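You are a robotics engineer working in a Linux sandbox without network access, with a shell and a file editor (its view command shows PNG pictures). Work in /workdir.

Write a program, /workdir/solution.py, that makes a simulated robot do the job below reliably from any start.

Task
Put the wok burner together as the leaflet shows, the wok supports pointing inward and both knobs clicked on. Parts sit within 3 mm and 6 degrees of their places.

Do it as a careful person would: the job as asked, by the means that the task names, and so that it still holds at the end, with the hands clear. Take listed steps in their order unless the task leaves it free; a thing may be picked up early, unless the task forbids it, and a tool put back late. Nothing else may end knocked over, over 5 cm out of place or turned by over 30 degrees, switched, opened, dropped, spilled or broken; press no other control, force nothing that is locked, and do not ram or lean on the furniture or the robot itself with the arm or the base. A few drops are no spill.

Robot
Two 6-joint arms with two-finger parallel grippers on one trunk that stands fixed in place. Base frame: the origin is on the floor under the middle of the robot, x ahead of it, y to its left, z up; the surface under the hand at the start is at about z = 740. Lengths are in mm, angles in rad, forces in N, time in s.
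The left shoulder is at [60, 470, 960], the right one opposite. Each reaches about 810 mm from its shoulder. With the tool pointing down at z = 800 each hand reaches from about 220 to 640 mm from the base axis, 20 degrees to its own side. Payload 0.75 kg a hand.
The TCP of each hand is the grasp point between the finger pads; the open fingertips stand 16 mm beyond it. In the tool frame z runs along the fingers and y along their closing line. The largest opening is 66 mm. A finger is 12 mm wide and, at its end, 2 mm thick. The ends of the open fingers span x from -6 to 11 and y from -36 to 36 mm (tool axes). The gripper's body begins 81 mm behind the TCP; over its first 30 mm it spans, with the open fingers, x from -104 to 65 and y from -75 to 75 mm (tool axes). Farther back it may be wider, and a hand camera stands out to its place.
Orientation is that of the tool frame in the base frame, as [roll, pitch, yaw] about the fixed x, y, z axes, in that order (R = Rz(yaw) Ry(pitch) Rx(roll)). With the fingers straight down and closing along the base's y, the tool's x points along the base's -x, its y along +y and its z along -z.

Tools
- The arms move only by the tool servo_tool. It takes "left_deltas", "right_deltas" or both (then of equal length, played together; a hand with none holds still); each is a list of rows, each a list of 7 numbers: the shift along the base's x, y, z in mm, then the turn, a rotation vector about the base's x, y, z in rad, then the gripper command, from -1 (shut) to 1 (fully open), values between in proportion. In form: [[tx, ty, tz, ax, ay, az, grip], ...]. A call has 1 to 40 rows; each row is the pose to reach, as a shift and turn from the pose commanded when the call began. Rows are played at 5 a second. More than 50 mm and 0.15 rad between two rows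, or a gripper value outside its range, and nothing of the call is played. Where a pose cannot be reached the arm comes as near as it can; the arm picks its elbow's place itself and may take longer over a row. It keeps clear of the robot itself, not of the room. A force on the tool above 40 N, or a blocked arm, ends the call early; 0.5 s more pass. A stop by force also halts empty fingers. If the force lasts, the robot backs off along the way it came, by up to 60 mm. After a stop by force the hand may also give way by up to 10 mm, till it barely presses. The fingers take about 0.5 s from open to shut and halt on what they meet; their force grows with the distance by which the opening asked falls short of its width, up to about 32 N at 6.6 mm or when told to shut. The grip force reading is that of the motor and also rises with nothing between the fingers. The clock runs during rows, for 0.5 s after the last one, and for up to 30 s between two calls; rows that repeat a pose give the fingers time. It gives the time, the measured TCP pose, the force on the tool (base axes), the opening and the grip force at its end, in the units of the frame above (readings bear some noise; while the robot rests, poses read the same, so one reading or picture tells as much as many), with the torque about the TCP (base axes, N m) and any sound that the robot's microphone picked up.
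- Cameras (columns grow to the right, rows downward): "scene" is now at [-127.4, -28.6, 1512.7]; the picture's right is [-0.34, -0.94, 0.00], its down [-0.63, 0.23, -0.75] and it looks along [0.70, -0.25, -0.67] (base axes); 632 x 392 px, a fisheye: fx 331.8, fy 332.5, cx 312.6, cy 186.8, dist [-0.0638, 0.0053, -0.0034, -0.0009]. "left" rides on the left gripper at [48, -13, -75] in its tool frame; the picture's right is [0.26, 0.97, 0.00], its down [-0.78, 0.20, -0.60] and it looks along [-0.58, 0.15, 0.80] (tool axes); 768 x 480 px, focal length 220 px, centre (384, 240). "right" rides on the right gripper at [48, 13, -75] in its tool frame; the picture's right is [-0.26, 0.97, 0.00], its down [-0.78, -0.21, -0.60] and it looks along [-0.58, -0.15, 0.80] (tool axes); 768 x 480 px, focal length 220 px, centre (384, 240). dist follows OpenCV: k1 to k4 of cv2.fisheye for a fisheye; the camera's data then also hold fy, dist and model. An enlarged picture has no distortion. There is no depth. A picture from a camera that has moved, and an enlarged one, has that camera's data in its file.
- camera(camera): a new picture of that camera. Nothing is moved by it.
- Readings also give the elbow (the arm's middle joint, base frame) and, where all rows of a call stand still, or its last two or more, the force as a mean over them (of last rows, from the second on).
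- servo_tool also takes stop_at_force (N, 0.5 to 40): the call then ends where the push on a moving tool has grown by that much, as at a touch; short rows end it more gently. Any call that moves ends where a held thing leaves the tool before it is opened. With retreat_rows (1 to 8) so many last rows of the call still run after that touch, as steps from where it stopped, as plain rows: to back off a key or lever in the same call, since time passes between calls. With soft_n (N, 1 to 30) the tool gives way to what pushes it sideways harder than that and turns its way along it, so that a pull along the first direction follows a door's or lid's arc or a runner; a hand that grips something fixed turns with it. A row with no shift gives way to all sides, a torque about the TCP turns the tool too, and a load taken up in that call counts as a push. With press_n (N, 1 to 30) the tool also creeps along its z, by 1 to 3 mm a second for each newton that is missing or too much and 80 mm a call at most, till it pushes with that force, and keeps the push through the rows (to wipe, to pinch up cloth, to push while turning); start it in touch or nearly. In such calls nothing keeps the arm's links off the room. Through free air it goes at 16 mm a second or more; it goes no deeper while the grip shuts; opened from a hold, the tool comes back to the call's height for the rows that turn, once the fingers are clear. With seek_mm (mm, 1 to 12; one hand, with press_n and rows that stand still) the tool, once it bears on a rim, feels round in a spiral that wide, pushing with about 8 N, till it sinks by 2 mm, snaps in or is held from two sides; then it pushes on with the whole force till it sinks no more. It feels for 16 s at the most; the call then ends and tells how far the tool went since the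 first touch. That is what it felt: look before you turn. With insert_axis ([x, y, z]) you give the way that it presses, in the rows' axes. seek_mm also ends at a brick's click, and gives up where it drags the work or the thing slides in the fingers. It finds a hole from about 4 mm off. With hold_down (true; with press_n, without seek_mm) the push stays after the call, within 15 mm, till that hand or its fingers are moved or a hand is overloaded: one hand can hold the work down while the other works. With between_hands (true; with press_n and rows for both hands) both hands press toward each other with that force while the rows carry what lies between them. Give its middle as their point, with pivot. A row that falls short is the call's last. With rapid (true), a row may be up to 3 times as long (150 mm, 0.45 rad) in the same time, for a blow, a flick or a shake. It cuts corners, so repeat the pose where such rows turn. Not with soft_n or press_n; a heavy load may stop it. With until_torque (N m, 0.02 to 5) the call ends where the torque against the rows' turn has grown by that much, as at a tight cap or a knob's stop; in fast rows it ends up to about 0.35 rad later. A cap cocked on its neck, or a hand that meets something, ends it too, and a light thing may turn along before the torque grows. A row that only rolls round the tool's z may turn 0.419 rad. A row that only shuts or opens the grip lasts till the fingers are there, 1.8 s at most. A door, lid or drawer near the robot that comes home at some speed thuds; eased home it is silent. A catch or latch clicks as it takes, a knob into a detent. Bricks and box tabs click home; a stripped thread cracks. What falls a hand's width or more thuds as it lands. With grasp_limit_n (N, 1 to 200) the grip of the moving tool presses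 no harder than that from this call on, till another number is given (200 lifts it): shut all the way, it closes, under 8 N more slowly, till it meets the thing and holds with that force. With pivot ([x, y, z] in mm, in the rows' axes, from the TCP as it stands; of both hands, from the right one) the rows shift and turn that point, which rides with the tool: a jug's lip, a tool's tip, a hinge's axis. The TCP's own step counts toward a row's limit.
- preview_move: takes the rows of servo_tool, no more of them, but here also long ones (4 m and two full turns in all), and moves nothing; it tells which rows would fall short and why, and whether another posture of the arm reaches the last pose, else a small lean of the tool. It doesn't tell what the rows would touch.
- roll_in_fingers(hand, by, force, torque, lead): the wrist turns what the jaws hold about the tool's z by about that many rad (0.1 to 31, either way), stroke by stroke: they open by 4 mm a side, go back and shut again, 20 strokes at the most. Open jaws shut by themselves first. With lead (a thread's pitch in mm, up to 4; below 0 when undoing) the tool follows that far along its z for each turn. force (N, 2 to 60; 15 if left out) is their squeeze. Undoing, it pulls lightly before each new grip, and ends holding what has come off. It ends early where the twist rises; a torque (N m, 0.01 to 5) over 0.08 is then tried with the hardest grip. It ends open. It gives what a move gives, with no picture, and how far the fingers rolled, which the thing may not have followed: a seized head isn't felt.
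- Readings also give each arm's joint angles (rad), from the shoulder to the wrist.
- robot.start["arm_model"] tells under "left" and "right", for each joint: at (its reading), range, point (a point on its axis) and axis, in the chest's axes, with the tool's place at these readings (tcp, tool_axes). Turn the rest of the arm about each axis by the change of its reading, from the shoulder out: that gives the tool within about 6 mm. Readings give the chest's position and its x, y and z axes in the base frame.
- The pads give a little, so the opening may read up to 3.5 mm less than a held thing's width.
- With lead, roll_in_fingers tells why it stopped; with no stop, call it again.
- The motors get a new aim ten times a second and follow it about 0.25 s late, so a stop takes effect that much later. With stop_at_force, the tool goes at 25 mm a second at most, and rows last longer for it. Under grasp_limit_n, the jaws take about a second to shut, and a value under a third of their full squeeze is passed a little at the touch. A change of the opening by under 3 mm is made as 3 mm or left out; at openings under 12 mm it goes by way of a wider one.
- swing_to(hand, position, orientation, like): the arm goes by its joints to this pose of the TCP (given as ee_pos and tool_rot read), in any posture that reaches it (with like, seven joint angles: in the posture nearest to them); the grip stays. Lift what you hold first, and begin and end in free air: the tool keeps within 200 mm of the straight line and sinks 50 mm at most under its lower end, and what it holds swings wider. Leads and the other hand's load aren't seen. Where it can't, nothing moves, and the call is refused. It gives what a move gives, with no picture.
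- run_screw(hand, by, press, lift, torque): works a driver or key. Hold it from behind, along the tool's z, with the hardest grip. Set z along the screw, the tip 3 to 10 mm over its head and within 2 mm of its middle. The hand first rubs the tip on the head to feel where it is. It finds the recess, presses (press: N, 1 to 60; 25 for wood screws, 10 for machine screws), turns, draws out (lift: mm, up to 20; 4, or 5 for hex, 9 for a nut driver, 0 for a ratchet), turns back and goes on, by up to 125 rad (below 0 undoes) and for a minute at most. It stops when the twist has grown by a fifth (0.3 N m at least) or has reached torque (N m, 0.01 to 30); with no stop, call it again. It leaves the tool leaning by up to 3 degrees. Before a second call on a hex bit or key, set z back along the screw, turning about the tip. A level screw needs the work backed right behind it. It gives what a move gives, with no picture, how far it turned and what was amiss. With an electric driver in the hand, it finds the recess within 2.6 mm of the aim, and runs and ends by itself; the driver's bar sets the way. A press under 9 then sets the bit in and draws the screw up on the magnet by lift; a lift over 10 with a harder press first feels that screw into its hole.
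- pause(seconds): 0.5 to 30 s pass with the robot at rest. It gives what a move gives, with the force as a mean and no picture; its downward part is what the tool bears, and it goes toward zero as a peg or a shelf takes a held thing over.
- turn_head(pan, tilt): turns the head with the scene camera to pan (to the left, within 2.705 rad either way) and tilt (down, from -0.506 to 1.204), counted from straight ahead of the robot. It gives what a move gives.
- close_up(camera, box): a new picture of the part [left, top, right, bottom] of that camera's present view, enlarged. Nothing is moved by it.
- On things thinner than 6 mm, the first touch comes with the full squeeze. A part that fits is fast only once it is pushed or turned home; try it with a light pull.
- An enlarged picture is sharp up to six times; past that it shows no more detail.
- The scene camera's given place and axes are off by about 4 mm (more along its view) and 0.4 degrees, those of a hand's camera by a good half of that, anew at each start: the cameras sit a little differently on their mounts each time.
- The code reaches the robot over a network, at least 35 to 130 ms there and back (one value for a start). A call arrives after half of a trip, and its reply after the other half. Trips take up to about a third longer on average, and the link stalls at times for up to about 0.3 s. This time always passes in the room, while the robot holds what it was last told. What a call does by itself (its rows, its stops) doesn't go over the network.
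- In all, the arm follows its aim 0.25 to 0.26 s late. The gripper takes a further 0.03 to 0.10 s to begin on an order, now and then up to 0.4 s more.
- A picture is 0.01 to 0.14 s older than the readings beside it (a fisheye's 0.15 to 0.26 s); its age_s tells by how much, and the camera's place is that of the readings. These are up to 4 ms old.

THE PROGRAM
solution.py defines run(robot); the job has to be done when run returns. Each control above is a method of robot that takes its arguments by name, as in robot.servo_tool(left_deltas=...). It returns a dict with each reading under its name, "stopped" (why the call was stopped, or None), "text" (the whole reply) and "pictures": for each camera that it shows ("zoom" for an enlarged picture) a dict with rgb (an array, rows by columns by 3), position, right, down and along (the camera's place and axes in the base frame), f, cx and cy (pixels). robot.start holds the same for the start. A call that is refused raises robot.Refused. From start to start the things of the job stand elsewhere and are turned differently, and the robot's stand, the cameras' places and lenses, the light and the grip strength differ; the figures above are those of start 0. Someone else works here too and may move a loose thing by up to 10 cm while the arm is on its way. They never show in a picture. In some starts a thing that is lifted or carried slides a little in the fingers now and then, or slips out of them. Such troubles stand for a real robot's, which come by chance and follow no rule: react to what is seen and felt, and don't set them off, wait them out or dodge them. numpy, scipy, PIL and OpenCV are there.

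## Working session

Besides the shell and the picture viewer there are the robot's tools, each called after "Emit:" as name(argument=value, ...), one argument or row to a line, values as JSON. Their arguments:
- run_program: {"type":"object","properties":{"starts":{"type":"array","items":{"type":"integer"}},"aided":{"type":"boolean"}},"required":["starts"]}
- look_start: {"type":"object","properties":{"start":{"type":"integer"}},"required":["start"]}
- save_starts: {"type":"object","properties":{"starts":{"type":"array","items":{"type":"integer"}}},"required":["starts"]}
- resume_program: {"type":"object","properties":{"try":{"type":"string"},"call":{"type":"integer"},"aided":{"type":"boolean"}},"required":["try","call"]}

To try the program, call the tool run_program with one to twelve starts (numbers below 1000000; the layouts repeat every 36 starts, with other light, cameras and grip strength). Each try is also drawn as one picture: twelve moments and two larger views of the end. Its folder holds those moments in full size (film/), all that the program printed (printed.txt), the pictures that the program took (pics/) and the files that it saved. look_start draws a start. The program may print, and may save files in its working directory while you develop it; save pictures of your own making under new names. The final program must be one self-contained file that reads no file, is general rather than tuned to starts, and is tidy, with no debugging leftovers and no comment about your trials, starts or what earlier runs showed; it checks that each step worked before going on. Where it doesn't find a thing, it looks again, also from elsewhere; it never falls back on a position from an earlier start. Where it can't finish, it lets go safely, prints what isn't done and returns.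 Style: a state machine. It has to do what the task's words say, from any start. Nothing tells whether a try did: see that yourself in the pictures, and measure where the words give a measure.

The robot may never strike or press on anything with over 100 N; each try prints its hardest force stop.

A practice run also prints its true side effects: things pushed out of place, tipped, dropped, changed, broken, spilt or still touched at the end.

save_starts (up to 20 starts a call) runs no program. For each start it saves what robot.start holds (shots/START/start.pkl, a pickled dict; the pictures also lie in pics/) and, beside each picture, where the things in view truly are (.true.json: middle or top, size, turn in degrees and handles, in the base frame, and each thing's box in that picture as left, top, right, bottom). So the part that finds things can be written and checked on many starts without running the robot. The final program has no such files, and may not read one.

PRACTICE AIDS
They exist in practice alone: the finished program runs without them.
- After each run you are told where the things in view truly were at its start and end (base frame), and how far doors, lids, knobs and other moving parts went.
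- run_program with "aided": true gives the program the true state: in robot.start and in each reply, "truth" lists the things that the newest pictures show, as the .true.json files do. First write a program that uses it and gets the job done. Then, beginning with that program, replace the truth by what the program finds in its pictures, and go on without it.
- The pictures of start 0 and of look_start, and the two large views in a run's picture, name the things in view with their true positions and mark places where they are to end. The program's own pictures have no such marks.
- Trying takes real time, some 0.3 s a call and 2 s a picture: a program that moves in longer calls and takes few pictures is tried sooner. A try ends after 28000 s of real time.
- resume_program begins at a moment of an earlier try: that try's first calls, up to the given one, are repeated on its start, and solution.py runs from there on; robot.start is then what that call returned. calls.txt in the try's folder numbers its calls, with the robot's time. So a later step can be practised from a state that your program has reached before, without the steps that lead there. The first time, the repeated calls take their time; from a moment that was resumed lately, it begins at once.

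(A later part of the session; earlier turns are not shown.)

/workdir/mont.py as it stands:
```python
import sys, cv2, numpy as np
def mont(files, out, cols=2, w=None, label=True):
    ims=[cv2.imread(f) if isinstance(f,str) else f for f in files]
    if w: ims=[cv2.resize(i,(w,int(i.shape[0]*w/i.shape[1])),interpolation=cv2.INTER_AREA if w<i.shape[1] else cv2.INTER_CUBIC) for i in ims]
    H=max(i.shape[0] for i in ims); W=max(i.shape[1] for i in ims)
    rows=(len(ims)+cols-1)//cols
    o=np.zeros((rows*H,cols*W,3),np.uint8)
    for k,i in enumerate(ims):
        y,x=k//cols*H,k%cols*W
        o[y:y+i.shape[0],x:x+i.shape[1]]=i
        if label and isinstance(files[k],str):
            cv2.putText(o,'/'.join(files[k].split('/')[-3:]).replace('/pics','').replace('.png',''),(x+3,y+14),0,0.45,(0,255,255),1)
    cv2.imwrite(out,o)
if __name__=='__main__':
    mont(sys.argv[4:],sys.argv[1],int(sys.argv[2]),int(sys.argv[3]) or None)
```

Emit:
run_program(
  starts=[3000,3003,3006,3009,3012,3015,3018,3021,3024,3027,3030,3033],
)

```text
start 3000: the program ran to its end; ended at 871 s after 515 calls; force stops 0; side effects: none; picture: runs/044_start3000/film.png
truly, at the start (base frame, mm): enamel drip pan middle [524.0, -265.0, 749.0], turned 2.0 degrees; burner head middle [326.0, 238.0, 767.0], turned -90.0 degrees; small flame cap middle [341.0, -277.0, 752.0], turned -74.0 degrees; small flame cap middle [408.0, -278.0, 752.0], turned -157.0 degrees; small flame cap middle [488.0, -412.0, 752.0], turned -138.0 degrees; small flame cap middle [393.0, -194.0, 752.0], turned 118.0 degrees; small flame cap middle [504.0, -465.0, 752.0], turned -10.0 degrees; small flame cap middle [406.0, -350.0, 752.0], turned -101.0 degrees; large flame cap middle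 [306.0, -194.0, 752.0], turned 108.0 degrees; wind ring middle [536.0, 256.0, 770.0], turned 4.0 degrees; wok support middle [384.0, -453.0, 757.0], turned 167.0 degrees; wok support middle [607.0, -431.0, 757.0], turned 10.0 degrees; wok support middle [511.0, 424.0, 757.0], turned 57.0 degrees; wok support middle [755.0, 395.0, 757.0], turned 176.0 degrees; red valve knob middle [415.0, 477.0, 751.0], turned -77.0 degrees; black valve knob middle [305.0, 396.0, 751.0], turned 142.0 degrees
truly, at the end (base frame, mm): enamel drip pan middle [456.0, 6.0, 773.0], turned 41.0 degrees; burner head middle [456.0, 5.0, 794.0], turned -30.0 degrees; small flame cap middle [416.0, -19.0, 818.0], turned 15.0 degrees; small flame cap middle [416.0, 28.0, 818.0], turned -96.0 degrees; small flame cap middle [496.0, 28.0, 818.0], turned -14.0 degrees; small flame cap middle [496.0, -19.0, 818.0], turned -155.0 degrees; small flame cap middle [456.0, 50.0, 818.0], turned 141.0 degrees; small flame cap middle [456.0, -41.0, 818.0], turned 4.0 degrees; large flame cap middle [456.0, 4.0, 818.0], turned 179.0 degrees; wind ring middle [456.0, 4.0, 794.0], turned -37.0 degrees; wok support middle [528.0, -68.0, 827.0], turned -45.0 degrees; wok support middle [383.0, 78.0, 827.0], turned 135.0 degrees; wok support middle [529.0, 78.0, 827.0], turned 45.0 degrees; wok support middle [383.0, -68.0, 827.0], turned -134.0 degrees; red valve knob middle [332.0, 39.0, 782.0], turned -171.0 degrees; black valve knob middle [332.0, -29.0, 782.0], turned -103.0 degrees

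start 3003: the program ran to its end; ended at 1027 s after 589 calls; force stops 0; side effects: none; picture: runs/044_start3003/film.png
truly, at the start (base frame, mm): enamel drip pan middle [545.0, -384.0, 749.0], turned 110.0 degrees; burner head middle [337.0, 85.0, 767.0], turned 154.0 degrees; small flame cap middle [381.0, -328.0, 752.0], turned -180.0 degrees; small flame cap middle [364.0, -416.0, 752.0], turned 99.0 degrees; small flame cap middle [317.0, -296.0, 752.0], turned 156.0 degrees; small flame cap middle [285.0, -190.0, 752.0], turned -106.0 degrees; small flame cap middle [402.0, -477.0, 752.0], turned 54.0 degrees; small flame cap middle [457.0, -547.0, 752.0], turned 88.0 degrees; large flame cap middle [335.0, -613.0, 752.0], turned -148.0 degrees; wind ring middle [537.0, 92.0, 770.0], turned -82.0 degrees; wok support middle [595.0, -579.0, 757.0], turned 39.0 degrees; wok support middle [512.0, -558.0, 757.0], turned -81.0 degrees; wok support middle [326.0, 313.0, 757.0], turned -140.0 degrees; wok support middle [702.0, 200.0, 757.0], turned 133.0 degrees; red valve knob middle [320.0, 206.0, 751.0], turned -65.0 degrees; black valve knob middle [489.0, 252.0, 751.0], turned -8.0 degrees
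truly, at the end (base frame, mm): enamel drip pan middle [457.0, -144.0, 773.0], turned 152.0 degrees; burner head middle [456.0, -146.0, 794.0], turned 91.0 degrees; small flame cap middle [495.0, -122.0, 818.0], turned 126.0 degrees; small flame cap middle [416.0, -169.0, 818.0], turned 129.0 degrees; small flame cap middle [456.0, -191.0, 818.0], turned 174.0 degrees; small flame cap middle [455.0, -100.0, 818.0], turned -70.0 degrees; small flame cap middle [496.0, -168.0, 818.0], turned 167.0 degrees; small flame cap middle [416.0, -123.0, 818.0], turned -145.0 degrees; large flame cap middle [456.0, -146.0, 818.0], turned -81.0 degrees; wind ring middle [456.0, -145.0, 794.0], turned -140.0 degrees; wok support middle [528.0, -72.0, 827.0], turned 44.0 degrees; wok support middle [384.0, -72.0, 827.0], turned 135.0 degrees; wok support middle [529.0, -218.0, 827.0], turned -45.0 degrees; wok support middle [383.0, -218.0, 827.0], turned -135.0 degrees; red valve knob middle [332.0, -111.0, 782.0], turned -139.0 degrees; black valve knob middle [332.0, -179.0, 782.0], turned -134.0 degrees

start 3006: the program ran to its end; ended at 1143 s after 625 calls; force stops 0; side effects: none; picture: runs/044_start3006/film.png
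truly, at the start (base frame, mm): enamel drip pan middle [501.0, -368.0, 749.0], turned -87.0 degrees; burner head middle [302.0, 129.0, 767.0], turned -159.0 degrees; small flame cap middle [280.0, -298.0, 752.0], turned -50.0 degrees; small flame cap middle [262.0, -447.0, 752.0], turned -175.0 degrees; small flame cap middle [276.0, -539.0, 752.0], turned 157.0 degrees; small flame cap middle [230.0, -507.0, 752.0], turned -180.0 degrees; small flame cap middle [577.0, -104.0, 752.0], turned 45.0 degrees; small flame cap middle [334.0, -492.0, 752.0], turned -18.0 degrees; large flame cap middle [422.0, -594.0, 752.0], turned 71.0 degrees; wind ring middle [504.0, 65.0, 770.0], turned -89.0 degrees; wok support middle [254.0, -625.0, 757.0], turned 63.0 degrees; wok support middle [632.0, -496.0, 757.0], turned -156.0 degrees; wok support middle [606.0, 218.0, 757.0], turned 84.0 degrees; wok support middle [440.0, 322.0, 757.0], turned 41.0 degrees; red valve knob middle [319.0, 232.0, 751.0], turned 74.0 degrees; black valve knob middle [260.0, 283.0, 751.0], turned -65.0 degrees
truly, at the end (base frame, mm): enamel drip pan middle [406.0, -146.0, 773.0], turned -45.0 degrees; burner head middle [406.0, -146.0, 794.0], turned -149.0 degrees; small flame cap middle [446.0, -168.0, 819.0], turned -131.0 degrees; small flame cap middle [406.0, -192.0, 818.0], turned -117.0 degrees; small flame cap middle [445.0, -122.0, 819.0], turned -141.0 degrees; small flame cap middle [366.0, -169.0, 818.0], turned -138.0 degrees; small flame cap middle [406.0, -100.0, 818.0], turned 72.0 degrees; small flame cap middle [366.0, -124.0, 818.0], turned 99.0 degrees; large flame cap middle [406.0, -146.0, 818.0], turned 124.0 degrees; wind ring middle [406.0, -145.0, 794.0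], turned -125.0 degrees; wok support middle [333.0, -217.0, 827.0], turned -135.0 degrees; wok support middle [479.0, -72.0, 827.0], turned 45.0 degrees; wok support middle [333.0, -73.0, 827.0], turned 135.0 degrees; wok support middle [478.0, -218.0, 827.0], turned -45.0 degrees; red valve knob middle [282.0, -111.0, 782.0], turned 29.0 degrees; black valve knob middle [282.0, -179.0, 782.0], turned -167.0 degrees

start 3009: the program ran to its end; ended at 938 s after 582 calls; force stops 0; side effects: none; picture: runs/044_start3009/film.png
truly, at the start (base frame, mm): enamel drip pan middle [477.0, -393.0, 749.0], turned -114.0 degrees; burner head middle [360.0, 41.0, 767.0], turned 88.0 degrees; small flame cap middle [324.0, -293.0, 752.0], turned 20.0 degrees; small flame cap middle [336.0, -470.0, 752.0], turned -53.0 degrees; small flame cap middle [482.0, -563.0, 752.0], turned -43.0 degrees; small flame cap middle [434.0, -565.0, 752.0], turned -94.0 degrees; small flame cap middle [269.0, -213.0, 752.0], turned -33.0 degrees; large flame cap middle [314.0, -535.0, 752.0], turned -113.0 degrees; wind ring middle [522.0, 99.0, 770.0], turned -92.0 degrees; wok support middle [327.0, -394.0, 757.0], turned 74.0 degrees; wok support middle [564.0, -624.0, 757.0], turned -172.0 degrees; wok support middle [477.0, 293.0, 757.0], turned -154.0 degrees; wok support middle [421.0, 224.0, 757.0], turned -8.0 degrees; red valve knob middle [331.0, 182.0, 751.0], turned -61.0 degrees; black valve knob middle [381.0, 347.0, 751.0], turned -70.0 degrees; burner frame middle [440.0, -145.0, 785.0], turned -90.0 degrees
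truly, at the end (base frame, mm): enamel drip pan middle [456.0, -144.0, 773.0], turned -98.0 degrees; burner head middle [456.0, -145.0, 794.0], turned 91.0 degrees; small flame cap middle [456.0, -99.0, 818.0], turned 70.0 degrees; small flame cap middle [416.0, -168.0, 818.0], turned -7.0 degrees; small flame cap middle [417.0, -122.0, 818.0], turned 37.0 degrees; small flame cap middle [496.0, -167.0, 818.0], turned -32.0 degrees; small flame cap middle [496.0, -121.0, 818.0], turned -23.0 degrees; small flame cap middle [457.0, -190.0, 818.0], turned 22.0 degrees; large flame cap middle [457.0, -145.0, 818.0], turned -57.0 degrees; wind ring middle [455.0, -145.0, 794.0], turned -142.0 degrees; wok support middle [529.0, -72.0, 827.0], turned 45.0 degrees; wok support middle [384.0, -217.0, 827.0], turned -135.0 degrees; wok support middle [383.0, -72.0, 827.0], turned 135.0 degrees; wok support middle [529.0, -217.0, 827.0], turned -45.0 degrees; red valve knob middle [332.0, -111.0, 782.0], turned -121.0 degrees; black valve knob middle [332.0, -179.0, 782.0], turned 1.0 degrees

start 3012: the program ran to its end; ended at 921 s after 550 calls; force stops 0; side effects: none; picture: runs/044_start3012/film.png
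truly, at the start (base frame, mm): enamel drip pan middle [506.0, -317.0, 749.0], turned -89.0 degrees; burner head middle [307.0, 106.0, 767.0], turned -96.0 degrees; small flame cap middle [271.0, -253.0, 752.0], turned -47.0 degrees; small flame cap middle [411.0, -563.0, 752.0], turned 62.0 degrees; small flame cap middle [494.0, -509.0, 752.0], turned -86.0 degrees; small flame cap middle [219.0, -75.0, 752.0], turned 9.0 degrees; small flame cap middle [349.0, -599.0, 752.0], turned 134.0 degrees; small flame cap middle [360.0, -281.0, 752.0], turned 31.0 degrees; large flame cap middle [369.0, -494.0, 752.0], turned 29.0 degrees; wind ring middle [486.0, 141.0, 770.0], turned -100.0 degrees; wok support middle [284.0, -496.0, 757.0], turned -48.0 degrees; wok support middle [258.0, -407.0, 757.0], turned -9.0 degrees; wok support middle [334.0, 383.0, 757.0], turned -101.0 degrees; wok support middle [624.0, 284.0, 757.0], turned 172.0 degrees; red valve knob middle [263.0, 291.0, 751.0], turned -121.0 degrees; black valve knob middle [307.0, 206.0, 751.0], turned -143.0 degrees
truly, at the end (base frame, mm): enamel drip pan middle [406.0, -94.0, 773.0], turned -67.0 degrees; burner head middle [407.0, -95.0, 794.0], turned 150.0 degrees; small flame cap middle [446.0, -119.0, 818.0], turned 26.0 degrees; small flame cap middle [447.0, -72.0, 818.0], turned 56.0 degrees; small flame cap middle [367.0, -72.0, 818.0], turned 31.0 degrees; small flame cap middle [407.0, -141.0, 818.0], turned -75.0 degrees; small flame cap middle [367.0, -118.0, 818.0], turned -72.0 degrees; small flame cap middle [407.0, -49.0, 818.0], turned 10.0 degrees; large flame cap middle [407.0, -96.0, 818.0], turned 80.0 degrees; wind ring middle [407.0, -97.0, 794.0], turned -165.0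 degrees; wok support middle [334.0, -168.0, 827.0], turned -135.0 degrees; wok support middle [479.0, -167.0, 827.0], turned -45.0 degrees; wok support middle [334.0, -22.0, 827.0], turned 135.0 degrees; wok support middle [479.0, -23.0, 827.0], turned 46.0 degrees; red valve knob middle [282.0, -61.0, 782.0], turned 37.0 degrees; black valve knob middle [282.0, -129.0, 782.0], turned -93.0 degrees

start 3015: the program ran to its end; ended at 1208 s after 652 calls; force stops 0; side effects: none; picture: runs/044_start3015/film.png
truly, at the start (base frame, mm): enamel drip pan middle [598.0, -363.0, 749.0], turned -87.0 degrees; burner head middle [423.0, 54.0, 767.0], turned -107.0 degrees; small flame cap middle [439.0, -362.0, 752.0], turned -161.0 degrees; small flame cap middle [400.0, -427.0, 752.0], turned -110.0 degrees; small flame cap middle [383.0, -530.0, 752.0], turned -134.0 degrees; small flame cap middle [668.0, -534.0, 752.0], turned -94.0 degrees; small flame cap middle [597.0, -484.0, 752.0], turned 133.0 degrees; small flame cap middle [446.0, -519.0, 752.0], turned 161.0 degrees; large flame cap middle [484.0, -582.0, 752.0], turned 46.0 degrees; wind ring middle [646.0, 139.0, 770.0], turned 0.0 degrees; wok support middle [596.0, -591.0, 757.0], turned -154.0 degrees; wok support middle [398.0, -614.0, 757.0], turned 89.0 degrees; wok support middle [712.0, 291.0, 757.0], turned 65.0 degrees; wok support middle [614.0, 299.0, 757.0], turned 44.0 degrees; red valve knob middle [457.0, 155.0, 751.0], turned 92.0 degrees; black valve knob middle [440.0, 227.0, 751.0], turned 110.0 degrees
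truly, at the end (base frame, mm): enamel drip pan middle [556.0, -144.0, 773.0], turned -47.0 degrees; burner head middle [556.0, -145.0, 794.0], turned -149.0 degrees; small flame cap middle [556.0, -99.0, 818.0], turned 165.0 degrees; small flame cap middle [557.0, -191.0, 818.0], turned -156.0 degrees; small flame cap middle [517.0, -168.0, 818.0], turned -178.0 degrees; small flame cap middle [596.0, -168.0, 818.0], turned -81.0 degrees; small flame cap middle [595.0, -122.0, 818.0], turned -138.0 degrees; small flame cap middle [516.0, -122.0, 818.0], turned 106.0 degrees; large flame cap middle [556.0, -145.0, 818.0], turned 42.0 degrees; wind ring middle [557.0, -145.0, 794.0], turned -68.0 degrees; wok support middle [629.0, -218.0, 827.0], turned -45.0 degrees; wok support middle [483.0, -73.0, 827.0], turned 135.0 degrees; wok support middle [483.0, -218.0, 827.0], turned -135.0 degrees; wok support middle [629.0, -72.0, 827.0], turned 45.0 degrees; red valve knob middle [432.0, -111.0, 782.0], turned -168.0 degrees; black valve knob middle [432.0, -179.0, 782.0], turned 69.0 degrees

start 3018: the program ran to its end; ended at 1111 s after 620 calls; force stops 0; side effects: none; picture: runs/044_start3018/film.png
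truly, at the start (base frame, mm): enamel drip pan middle [571.0, -345.0, 749.0], turned -7.0 degrees; burner head middle [357.0, 141.0, 767.0], turned -68.0 degrees; small flame cap middle [447.0, -460.0, 752.0], turned 74.0 degrees; small flame cap middle [394.0, -529.0, 752.0], turned 30.0 degrees; small flame cap middle [316.0, -87.0, 752.0], turned -26.0 degrees; small flame cap middle [656.0, -137.0, 752.0], turned -74.0 degrees; small flame cap middle [322.0, -183.0, 752.0], turned -138.0 degrees; small flame cap middle [370.0, -373.0, 752.0], turned -89.0 degrees; large flame cap middle [381.0, -442.0, 752.0], turned -44.0 degrees; wind ring middle [532.0, 158.0, 770.0], turned -93.0 degrees; wok support middle [430.0, -272.0, 757.0], turned -134.0 degrees; wok support middle [712.0, -372.0, 757.0], turned 122.0 degrees; wok support middle [361.0, 257.0, 757.0], turned 17.0 degrees; wok support middle [361.0, 379.0, 757.0], turned -41.0 degrees; red valve knob middle [559.0, 332.0, 751.0], turned 2.0 degrees; black valve knob middle [651.0, 353.0, 751.0], turned -127.0 degrees
truly, at the end (base frame, mm): enamel drip pan middle [507.0, -95.0, 773.0], turned 29.0 degrees; burner head middle [505.0, -95.0, 794.0], turned -91.0 degrees; small flame cap middle [545.0, -73.0, 819.0], turned 43.0 degrees; small flame cap middle [466.0, -71.0, 818.0], turned -71.0 degrees; small flame cap middle [506.0, -49.0, 818.0], turned 38.0 degrees; small flame cap middle [465.0, -117.0, 818.0], turned -89.0 degrees; small flame cap middle [545.0, -118.0, 819.0], turned 152.0 degrees; small flame cap middle [505.0, -141.0, 818.0], turned -54.0 degrees; large flame cap middle [505.0, -95.0, 818.0], turned -105.0 degrees; wind ring middle [505.0, -94.0, 794.0], turned -98.0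 degrees; wok support middle [579.0, -167.0, 827.0], turned -45.0 degrees; wok support middle [434.0, -168.0, 827.0], turned -135.0 degrees; wok support middle [433.0, -22.0, 827.0], turned 135.0 degrees; wok support middle [579.0, -23.0, 827.0], turned 45.0 degrees; red valve knob middle [382.0, -61.0, 782.0], turned -48.0 degrees; black valve knob middle [382.0, -129.0, 782.0], turned 150.0 degrees

start 3021: the program ran to its end; ended at 958 s after 552 calls; force stops 0; side effects: none; picture: runs/044_start3021/film.png
truly, at the start (base frame, mm): enamel drip pan middle [482.0, -333.0, 749.0], turned -47.0 degrees; burner head middle [295.0, 148.0, 767.0], turned -178.0 degrees; small flame cap middle [268.0, -304.0, 752.0], turned -8.0 degrees; small flame cap middle [323.0, -278.0, 752.0], turned -76.0 degrees; small flame cap middle [330.0, -425.0, 752.0], turned -37.0 degrees; small flame cap middle [482.0, -518.0, 752.0], turned 165.0 degrees; small flame cap middle [319.0, -340.0, 752.0], turned -33.0 degrees; small flame cap middle [257.0, -465.0, 752.0], turned -162.0 degrees; large flame cap middle [228.0, -49.0, 752.0], turned -120.0 degrees; wind ring middle [473.0, 137.0, 770.0], turned -92.0 degrees; wok support middle [325.0, -561.0, 757.0], turned 70.0 degrees; wok support middle [561.0, -496.0, 757.0], turned 33.0 degrees; wok support middle [635.0, 260.0, 757.0], turned 98.0 degrees; wok support middle [310.0, 293.0, 757.0], turned -99.0 degrees; red valve knob middle [362.0, 381.0, 751.0], turned 176.0 degrees; black valve knob middle [507.0, 394.0, 751.0], turned 104.0 degrees
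truly, at the end (base frame, mm): enamel drip pan middle [407.0, -95.0, 773.0], turned 11.0 degrees; burner head middle [406.0, -95.0, 794.0], turned -90.0 degrees; small flame cap middle [407.0, -141.0, 818.0], turned 12.0 degrees; small flame cap middle [446.0, -72.0, 818.0], turned -52.0 degrees; small flame cap middle [366.0, -73.0, 818.0], turned 14.0 degrees; small flame cap middle [447.0, -118.0, 818.0], turned 156.0 degrees; small flame cap middle [406.0, -49.0, 818.0], turned 54.0 degrees; small flame cap middle [366.0, -119.0, 818.0], turned -117.0 degrees; large flame cap middle [406.0, -96.0, 818.0], turned 119.0 degrees; wind ring middle [406.0, -95.0, 794.0], turned -162.0 degrees; wok support middle [478.0, -168.0, 827.0], turned -45.0 degrees; wok support middle [479.0, -22.0, 827.0], turned 46.0 degrees; wok support middle [333.0, -22.0, 827.0], turned 135.0 degrees; wok support middle [334.0, -167.0, 827.0], turned -135.0 degrees; red valve knob middle [282.0, -61.0, 782.0], turned -53.0 degrees; black valve knob middle [282.0, -129.0, 782.0], turned 109.0 degrees

start 3024: the program ran to its end; ended at 1206 s after 647 calls; force stops 1, the hardest at 40 N; side effects: none; picture: runs/044_start3024/film.png
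truly, at the start (base frame, mm): enamel drip pan middle [580.0, -329.0, 749.0], turned -90.0 degrees; burner head middle [332.0, 133.0, 767.0], turned 15.0 degrees; small flame cap middle [426.0, -544.0, 752.0], turned -106.0 degrees; small flame cap middle [303.0, -438.0, 752.0], turned 82.0 degrees; small flame cap middle [429.0, -325.0, 752.0], turned 56.0 degrees; small flame cap middle [345.0, -287.0, 752.0], turned 47.0 degrees; small flame cap middle [285.0, 10.0, 752.0], turned 23.0 degrees; small flame cap middle [582.0, -549.0, 752.0], turned -107.0 degrees; large flame cap middle [302.0, -364.0, 752.0], turned -17.0 degrees; wind ring middle [512.0, 157.0, 770.0], turned 174.0 degrees; wok support middle [482.0, -468.0, 757.0], turned 119.0 degrees; wok support middle [713.0, -384.0, 757.0], turned -79.0 degrees; wok support middle [700.0, 264.0, 757.0], turned -141.0 degrees; wok support middle [393.0, 356.0, 757.0], turned 103.0 degrees; red valve knob middle [358.0, 268.0, 751.0], turned -78.0 degrees; black valve knob middle [302.0, 342.0, 751.0], turned -91.0 degrees
truly, at the end (base frame, mm): enamel drip pan middle [456.0, -95.0, 773.0], turned -64.0 degrees; burner head middle [456.0, -95.0, 794.0], turned -28.0 degrees; small flame cap middle [455.0, -49.0, 818.0], turned 24.0 degrees; small flame cap middle [416.0, -120.0, 818.0], turned 114.0 degrees; small flame cap middle [494.0, -71.0, 818.0], turned 152.0 degrees; small flame cap middle [457.0, -141.0, 818.0], turned 72.0 degrees; small flame cap middle [415.0, -73.0, 818.0], turned -71.0 degrees; small flame cap middle [496.0, -117.0, 818.0], turned -95.0 degrees; large flame cap middle [456.0, -95.0, 818.0], turned 69.0 degrees; wind ring middle [455.0, -95.0, 794.0], turned 100.0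 degrees; wok support middle [529.0, -23.0, 827.0], turned 45.0 degrees; wok support middle [528.0, -168.0, 827.0], turned -45.0 degrees; wok support middle [384.0, -168.0, 827.0], turned -135.0 degrees; wok support middle [384.0, -22.0, 827.0], turned 135.0 degrees; red valve knob middle [332.0, -61.0, 782.0], turned -153.0 degrees; black valve knob middle [332.0, -129.0, 782.0], turned 136.0 degrees

start 3027: the program ran to its end; ended at 875 s after 519 calls; force stops 0; side effects: none; picture: runs/044_start3027/film.png
truly, at the start (base frame, mm): enamel drip pan middle [619.0, -253.0, 749.0], turned -83.0 degrees; burner head middle [412.0, 225.0, 767.0], turned -101.0 degrees; small flame cap middle [465.0, -354.0, 752.0], turned -138.0 degrees; small flame cap middle [488.0, -523.0, 752.0], turned 156.0 degrees; small flame cap middle [436.0, -254.0, 752.0], turned -112.0 degrees; small flame cap middle [365.0, -191.0, 752.0], turned -2.0 degrees; small flame cap middle [392.0, -374.0, 752.0], turned 18.0 degrees; small flame cap middle [317.0, -48.0, 752.0], turned -55.0 degrees; large flame cap middle [416.0, -488.0, 752.0], turned 150.0 degrees; wind ring middle [593.0, 213.0, 770.0], turned -102.0 degrees; wok support middle [552.0, -435.0, 757.0], turned -94.0 degrees; wok support middle [665.0, -409.0, 757.0], turned 20.0 degrees; wok support middle [395.0, 380.0, 757.0], turned -133.0 degrees; wok support middle [488.0, 381.0, 757.0], turned 107.0 degrees; red valve knob middle [388.0, 102.0, 751.0], turned -8.0 degrees; black valve knob middle [647.0, 406.0, 751.0], turned -121.0 degrees
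truly, at the end (base frame, mm): enamel drip pan middle [507.0, -45.0, 773.0], turned -67.0 degrees; burner head middle [506.0, -44.0, 794.0], turned -149.0 degrees; small flame cap middle [467.0, -22.0, 819.0], turned -73.0 degrees; small flame cap middle [546.0, -20.0, 818.0], turned -80.0 degrees; small flame cap middle [506.0, 1.0, 818.0], turned -15.0 degrees; small flame cap middle [507.0, -91.0, 818.0], turned -41.0 degrees; small flame cap middle [467.0, -68.0, 819.0], turned 135.0 degrees; small flame cap middle [546.0, -67.0, 818.0], turned 17.0 degrees; large flame cap middle [507.0, -45.0, 818.0], turned -89.0 degrees; wind ring middle [507.0, -46.0, 794.0], turned -169.0 degrees; wok support middle [578.0, -118.0, 827.0], turned -45.0 degrees; wok support middle [433.0, -117.0, 827.0], turned -135.0 degrees; wok support middle [579.0, 28.0, 827.0], turned 45.0 degrees; wok support middle [433.0, 28.0, 827.0], turned 135.0 degrees; red valve knob middle [382.0, -11.0, 782.0], turned 54.0 degrees; black valve knob middle [382.0, -79.0, 782.0], turned -151.0 degrees

start 3030: the program ran to its end; ended at 963 s after 557 calls; force stops 0; side effects: none; picture: runs/044_start3030/film.png
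truly, at the start (base frame, mm): enamel drip pan middle [537.0, -312.0, 749.0], turned -169.0 degrees; burner head middle [322.0, 97.0, 767.0], turned -83.0 degrees; small flame cap middle [379.0, -319.0, 752.0], turned 99.0 degrees; small flame cap middle [509.0, -467.0, 752.0], turned -130.0 degrees; small flame cap middle [502.0, -567.0, 752.0], turned 12.0 degrees; small flame cap middle [304.0, -428.0, 752.0], turned 110.0 degrees; small flame cap middle [621.0, -143.0, 752.0], turned 2.0 degrees; small flame cap middle [336.0, -252.0, 752.0], turned -132.0 degrees; large flame cap middle [368.0, -381.0, 752.0], turned 14.0 degrees; wind ring middle [556.0, 118.0, 770.0], turned -91.0 degrees; wok support middle [717.0, -549.0, 757.0], turned 105.0 degrees; wok support middle [600.0, -503.0, 757.0], turned 10.0 degrees; wok support middle [652.0, 309.0, 757.0], turned 173.0 degrees; wok support middle [283.0, 294.0, 757.0], turned 58.0 degrees; red valve knob middle [430.0, 131.0, 751.0], turned -64.0 degrees; black valve knob middle [387.0, 297.0, 751.0], turned 170.0 degrees
truly, at the end (base frame, mm): enamel drip pan middle [456.0, -94.0, 773.0], turned -155.0 degrees; burner head middle [456.0, -95.0, 794.0], turned -150.0 degrees; small flame cap middle [495.0, -118.0, 818.0], turned 109.0 degrees; small flame cap middle [496.0, -72.0, 818.0], turned -130.0 degrees; small flame cap middle [456.0, -49.0, 818.0], turned 148.0 degrees; small flame cap middle [456.0, -141.0, 818.0], turned 155.0 degrees; small flame cap middle [416.0, -118.0, 818.0], turned -60.0 degrees; small flame cap middle [416.0, -72.0, 818.0], turned -173.0 degrees; large flame cap middle [456.0, -96.0, 818.0], turned 45.0 degrees; wind ring middle [456.0, -96.0, 794.0], turned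 -71.0 degrees; wok support middle [384.0, -168.0, 827.0], turned -135.0 degrees; wok support middle [529.0, -22.0, 827.0], turned 45.0 degrees; wok support middle [383.0, -23.0, 827.0], turned 135.0 degrees; wok support middle [529.0, -167.0, 827.0], turned -45.0 degrees; red valve knob middle [332.0, -61.0, 782.0], turned -99.0 degrees; black valve knob middle [332.0, -129.0, 782.0], turned 61.0 degrees

start 3033: the program ran to its end; ended at 801 s after 504 calls; force stops 0; side effects: none; picture: runs/044_start3033/film.png
truly, at the start (base frame, mm): enamel drip pan middle [632.0, -242.0, 749.0], turned -100.0 degrees; burner head middle [391.0, 204.0, 767.0], turned -80.0 degrees; small flame cap middle [507.0, -362.0, 752.0], turned 5.0 degrees; small flame cap middle [447.0, -231.0, 752.0], turned 71.0 degrees; small flame cap middle [331.0, -212.0, 752.0], turned -146.0 degrees; small flame cap middle [317.0, -88.0, 752.0], turned 90.0 degrees; small flame cap middle [322.0, 86.0, 752.0], turned -176.0 degrees; small flame cap middle [394.0, -234.0, 752.0], turned -111.0 degrees; large flame cap middle [390.0, -322.0, 752.0], turned -52.0 degrees; wind ring middle [586.0, 263.0, 770.0], turned -86.0 degrees; wok support middle [473.0, -418.0, 757.0], turned 15.0 degrees; wok support middle [620.0, -426.0, 757.0], turned -118.0 degrees; wok support middle [577.0, 486.0, 757.0], turned 94.0 degrees; wok support middle [369.0, 330.0, 757.0], turned -3.0 degrees; red valve knob middle [410.0, 484.0, 751.0], turned 140.0 degrees; black valve knob middle [496.0, 404.0, 751.0], turned 114.0 degrees
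truly, at the end (base frame, mm): enamel drip pan middle [506.0, 6.0, 773.0], turned -89.0 degrees; burner head middle [505.0, 5.0, 794.0], turned -150.0 degrees; small flame cap middle [466.0, 28.0, 819.0], turned -15.0 degrees; small flame cap middle [505.0, 50.0, 818.0], turned 20.0 degrees; small flame cap middle [466.0, -18.0, 819.0], turned 137.0 degrees; small flame cap middle [546.0, 27.0, 818.0], turned 69.0 degrees; small flame cap middle [545.0, -18.0, 818.0], turned -136.0 degrees; small flame cap middle [506.0, -41.0, 818.0], turned -164.0 degrees; large flame cap middle [506.0, 5.0, 818.0], turned -113.0 degrees; wind ring middle [505.0, 6.0, 794.0], turned -137.0 degrees; wok support middle [579.0, -67.0, 827.0], turned -45.0 degrees; wok support middle [434.0, -68.0, 827.0], turned -135.0 degrees; wok support middle [578.0, 77.0, 827.0], turned 44.0 degrees; wok support middle [434.0, 77.0, 827.0], turned 135.0 degrees; red valve knob middle [382.0, 39.0, 782.0], turned 55.0 degrees; black valve knob middle [382.0, -29.0, 782.0], turned 69.0 degrees
```

```bash
cd /workdir; ls runs/044_start3024; head -c 1500 runs/044_start3024/calls.txt; echo; for r in runs/044_*; do echo "== $r: printed: $(wc -c < $r/printed.txt)"; grep -i -o -E "thud[a-z]*|click[a-z]*|snap[a-z]*|crack[a-z]*|stopped[^;]{0,60}|left the[^;]{0,40}" $r/calls.txt | sort | uniq -c | tr '\n' ';'; echo; done; cat runs/044_start3024/printed.txt | head
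```

```text
calls.txt
film
film.png
pics
printed.txt
solution.py
1 2.3 s swing_to
2 4.3 s swing_to
3 5.6 s turn_head
4 5.7 s camera
5 7.4 s close_up
6 8.3 s close_up
7 8.9 s close_up
8 9.1 s close_up
9 9.3 s close_up
10 33.2 s servo_tool
11 33.4 s camera
12 33.8 s camera
13 37.4 s servo_tool
14 37.5 s camera
15 42.5 s servo_tool
16 43.5 s swing_to
17 46.9 s servo_tool
18 47.1 s camera
19 47.6 s camera
20 51.4 s servo_tool
21 51.5 s camera
22 56.8 s servo_tool
23 57.0 s close_up
24 59.1 s servo_tool
25 59.2 s close_up
26 60.9 s servo_tool
27 61.9 s servo_tool
28 63.4 s servo_tool
29 65.2 s servo_tool
30 66.7 s servo_tool
31 66.8 s close_up
32 68.2 s servo_tool
33 72.2 s servo_tool
34 72.4 s camera
35 72.9 s close_up
36 75.4 s servo_tool
37 75.5 s close_up
38 77.7 s servo_tool
39 79.2 s servo_tool
40 81.0 s servo_tool
41 82.9 s servo_tool
42 84.1 s servo_tool
43 85.4 s servo_tool
44 85.5 s close_up
45 86.6 s servo_tool
46 88.0 s servo_tool
47 90.0 s servo_tool
48 90.2 s camera
49 90.5 s close_up
50 94.4 s servo_tool
51 95.3 s swing_to
52 95.4 s camera
53 113.7 s servo_tool
54 113.9 s close_up
55 118.3 s servo_tool
56 118.4 s close_up
57 120.2 s servo_tool
58 121.2 s servo_tool
59 122.6 s servo_tool
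60 124.5 s servo_tool
61 125.9 s servo_tool
62 126.1 s close_up
63 127.2 s servo_tool
64 129.7 s servo_tool
65 129.9 s close_up
66 131.7 s servo_tool
67 133.6 s servo_tool
68 134.4 s servo_tool
69 135.8 s servo_tool
70 137.9 s servo_tool
71 142.0 s servo_tool
72 143.0 s swing_to
73 143.1 s camera
74 148.6 s servo_tool
75 148.8 s close_up
76 152.2 
== runs/044_start3000: printed: 0

== runs/044_start3003: printed: 0

== runs/044_start3006: printed: 0

== runs/044_start3009: printed: 0

== runs/044_start3012: printed: 0

== runs/044_start3015: printed: 0

== runs/044_start3018: printed: 0

== runs/044_start3021: printed: 0

== runs/044_start3024: printed: 0

== runs/044_start3027: printed: 0

== runs/044_start3030: printed: 0

== runs/044_start3033: printed: 0
```

View /workdir/runs/044_start3024/film.png

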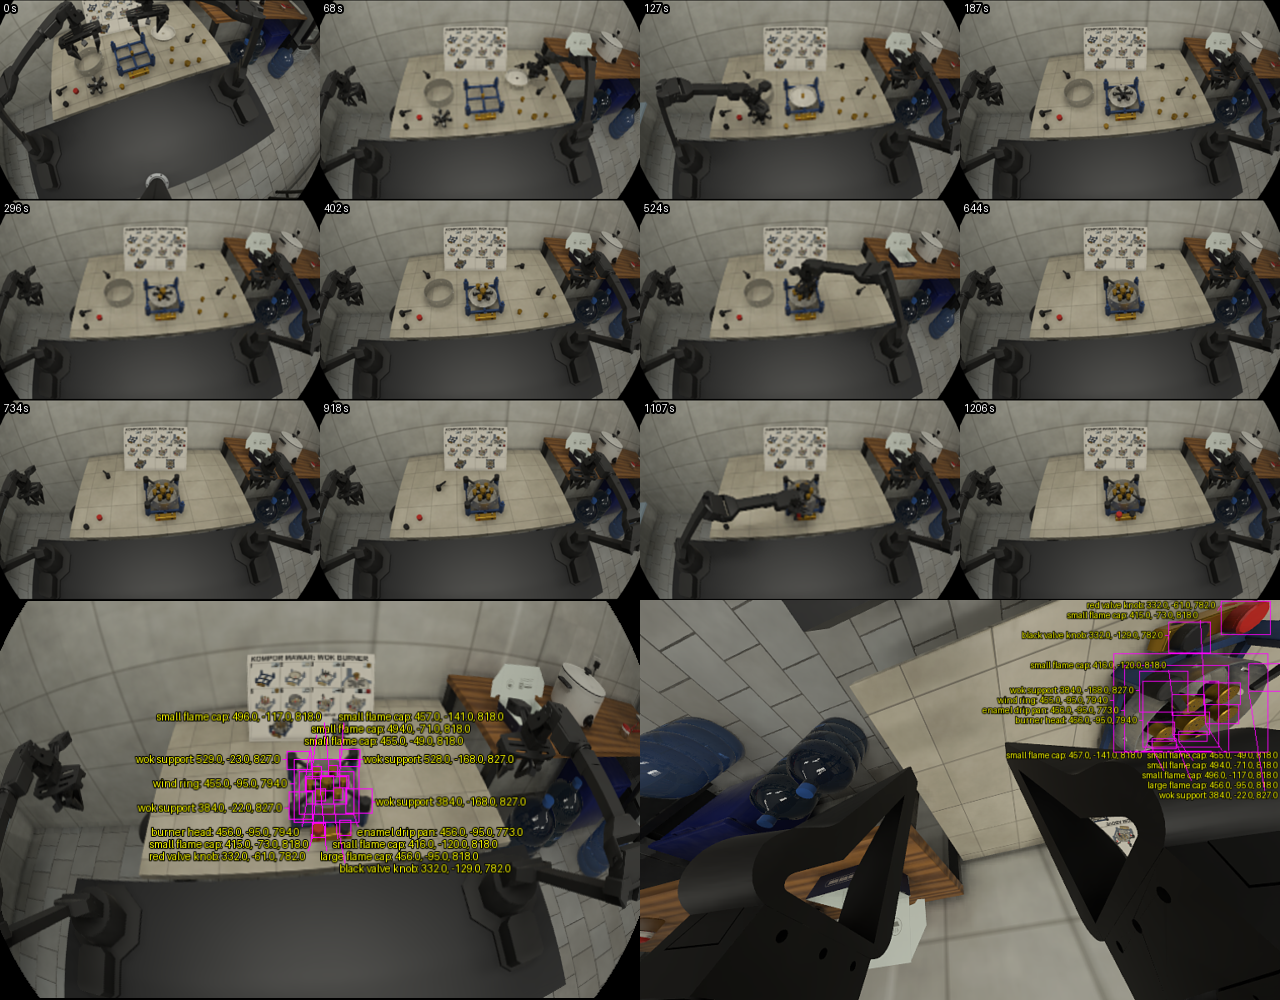

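```bash
cd /workdir && cat > meas44.py <<'E'
import math
# end poses as reported by run 044: pan, head(+turn), 6 small caps, large cap, ring, 4 supports(+turn), red, black
R={
3000:[(456,6),(456,5,-30),(416,-19),(416,28),(496,28),(496,-19),(456,50),(456,-41),(456,4),(456,4),(528,-68,-45),(383,78,135),(529,78,45),(383,-68,-134),(332,39),(332,-29)],
3003:[(457,-144),(456,-146,91),(495,-122),(416,-169),(456,-191),(455,-100),(496,-168),(416,-123),(456,-146),(456,-145),(528,-72,44),(384,-72,135),(529,-218,-45),(383,-218,-135),(332,-111),(332,-179)],
3006:[(406,-146),(406,-146,-149),(446,-168),(406,-192),(445,-122),(366,-169),(406,-100),(366,-124),(406,-146),(406,-145),(333,-217,-135),(479,-72,45),(333,-73,135),(478,-218,-45),(282,-111),(282,-179)],
3009:[(456,-144),(456,-145,91),(456,-99),(416,-168),(417,-122),(496,-167),(496,-121),(457,-190),(457,-145),(455,-145),(529,-72,45),(384,-217,-135),(383,-72,135),(529,-217,-45),(332,-111),(332,-179)],
3012:[(406,-94),(407,-95,150),(446,-119),(447,-72),(367,-72),(407,-141),(367,-118),(407,-49),(407,-96),(407,-97),(334,-168,-135),(479,-167,-45),(334,-22,135),(479,-23,46),(282,-61),(282,-129)],
3015:[(556,-144),(556,-145,-149),(556,-99),(557,-191),(517,-168),(596,-168),(595,-122),(516,-122),(556,-145),(557,-145),(629,-218,-45),(483,-73,135),(483,-218,-135),(629,-72,45),(432,-111),(432,-179)],
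3018:[(507,-95),(505,-95,-91),(545,-73),(466,-71),(506,-49),(465,-117),(545,-118),(505,-141),(505,-95),(505,-94),(579,-167,-45),(434,-168,-135),(433,-22,135),(579,-23,45),(382,-61),(382,-129)],
3021:[(407,-95),(406,-95,-90),(407,-141),(446,-72),(366,-73),(447,-118),(406,-49),(366,-119),(406,-96),(406,-95),(478,-168,-45),(479,-22,46),(333,-22,135),(334,-167,-135),(282,-61),(282,-129)],
3024:[(456,-95),(456,-95,-28),(455,-49),(416,-120),(494,-71),(457,-141),(415,-73),(496,-117),(456,-95),(455,-95),(529,-23,45),(528,-168,-45),(384,-168,-135),(384,-22,135),(332,-61),(332,-129)],
3027:[(507,-45),(506,-44,-149),(467,-22),(546,-20),(506,1),(507,-91),(467,-68),(546,-67),(507,-45),(507,-46),(578,-118,-45),(433,-117,-135),(579,28,45),(433,28,135),(382,-11),(382,-79)],
3030:[(456,-94),(456,-95,-150),(495,-118),(496,-72),(456,-49),(456,-141),(416,-118),(416,-72),(456,-96),(456,-96),(384,-168,-135),(529,-22,45),(383,-23,135),(529,-167,-45),(332,-61),(332,-129)],
3033:[(506,6),(505,5,-150),(466,28),(505,50),(466,-18),(546,27),(545,-18),(506,-41),(506,5),(505,6),(579,-67,-45),(434,-68,-135),(578,77,44),(434,77,135),(382,39),(382,-29)]}
w=lambda a,p:abs((a+p/2)%p-p/2)
for s,r in R.items():
    cx,cy=r[14][0]+124,(r[14][1]+r[15][1])/2
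    d=[math.hypot(p[0]-cx,p[1]-cy) for p in (r[0],r[1],r[8],r[9])]
    d+=[min(math.hypot(p[0]-cx-46*math.cos(math.radians(30+60*k)),p[1]-cy-46*math.sin(math.radians(30+60*k))) for k in range(6)) for p in r[2:8]]
    d+=[math.hypot(abs(p[0]-cx)-72.7,abs(p[1]-cy)-72.7) for p in r[10:14]]
    a=[w(r[1][2]-30,60)]+[w(p[2]-math.degrees(math.atan2(p[1]-cy,p[0]-cx)),360) for p in r[10:14]]
    print(s,'worst mm %.1f'%max(d),'worst deg %.1f'%max(a))
E
python3 meas44.py; ls runs/044_start3024/pics | head -12; ls runs/044_start3024/pics | wc -l
python3 - <<'E'
import glob,re
for r in sorted(glob.glob('/workdir/runs/044_*')):
    L=[l.split() for l in open(r+'/calls.txt')]
    names=[l[3] for l in L]
    sv=[(int(L[i][0]),float(L[i][1])) for i in range(10,len(L)-3) if names[i:i+3]==['close_up']*3 and names[i-1]!='close_up']
    sw=[(int(L[i][0]),float(L[i][1])) for i in range(20,len(L)-1) if names[i]=='swing_to' and names[i+1] not in('camera',)]
    print(r[-4:], 'surveys',sv, 'odd swings',sw, 'long lines',[ ' '.join(l) for l in L if len(l)>4][:5])
E
```

```text
3000 worst mm 1.0 worst deg 1.0
3003 worst mm 1.4 worst deg 1.4
3006 worst mm 2.0 worst deg 1.0
3009 worst mm 1.4 worst deg 1.0
3012 worst mm 2.2 worst deg 1.4
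3015 worst mm 1.0 worst deg 1.0
3018 worst mm 1.5 worst deg 1.0
3021 worst mm 1.2 worst deg 1.0
3024 worst mm 2.1 worst deg 2.0
3027 worst mm 2.0 worst deg 1.0
3030 worst mm 1.0 worst deg 0.4
3033 worst mm 1.4 worst deg 1.0
000_left.json
000_left.png
000_right.json
000_right.png
000_scene.json
000_scene.png
005_scene.json
005_scene.png
006_zoom.json
006_zoom.png
007_zoom.json
007_zoom.png
446
3000 surveys [] odd swings [] long lines []
3003 surveys [] odd swings [] long lines []
3006 surveys [(76, 149.5)] odd swings [(75, 149.5)] long lines []
3009 surveys [] odd swings [] long lines []
3012 surveys [(240, 456.3)] odd swings [(239, 456.2)] long lines []
3015 surveys [(498, 922.8), (613, 1154.4)] odd swings [(497, 922.7), (612, 1154.3)] long lines []
3018 surveys [(308, 569.5), (375, 704.9)] odd swings [(300, 557.6), (302, 561.0), (307, 569.5), (367, 692.4), (369, 695.7), (374, 704.9)] long lines []
3021 surveys [(26, 61.1)] odd swings [(25, 61.0)] long lines []
3024 surveys [(446, 795.7), (460, 849.1)] odd swings [(438, 783.0), (440, 786.6), (445, 795.6), (459, 848.9), (635, 1184.8), (637, 1188.3), (639, 1195.5)] long lines []
3027 surveys [] odd swings [] long lines []
3030 surveys [(199, 378.4)] odd swings [(198, 378.3)] long lines []
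3033 surveys [] odd swings [] long lines []
```

```bash
cd /workdir && cat > ev.py <<'E'
import sys,glob,os,subprocess
out,run,a,b=sys.argv[1],sys.argv[2],int(sys.argv[3]),int(sys.argv[4])
fs=[f for f in sorted(glob.glob(f'runs/{run}/pics/*.png')) if a<=int(os.path.basename(f)[:3])<=b]
print([os.path.basename(f) for f in fs])
subprocess.run(['python3','mont.py',out,'4','400',*fs])
E
python3 ev.py v/e1.jpg 044_start3006 52 80; python3 ev.py v/e2.jpg 044_start3012 218 244; python3 ev.py v/e3.jpg 044_start3030 178 203;  python3 ev.py v/e4.jpg 044_start3021 6 30; sed -n 66,80p runs/044_start3006/calls.txt | tr '\n' ';'
```

```text
['055_right.png', '056_zoom.png', '060_scene.png', '063_zoom.png', '065_zoom.png', '072_zoom.png', '076_zoom.png']
['219_right.png', '220_zoom.png', '223_zoom.png', '227_zoom.png', '231_right.png', '232_zoom.png', '235_scene.png', '237_zoom.png', '239_zoom.png']
['179_zoom.png', '183_zoom.png', '187_right.png', '188_zoom.png', '192_scene.png', '195_zoom.png', '197_zoom.png', '203_zoom.png']
['006_zoom.png', '007_zoom.png', '008_zoom.png', '009_zoom.png', '010_zoom.png', '013_left.png', '014_left.png', '016_left.png', '021_right.png', '022_right.png', '025_right.png', '028_zoom.png']
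66 125.4 s servo_tool;67 126.7 s servo_tool;68 128.7 s servo_tool;69 132.8 s servo_tool;70 133.7 s swing_to;71 133.8 s camera;72 140.1 s servo_tool;73 140.2 s close_up;74 148.6 s servo_tool;75 149.5 s swing_to;76 149.5 s close_up;77 149.7 s close_up;78 149.8 s close_up;79 184.8 s servo_tool;80 184.8 s close_up;
```

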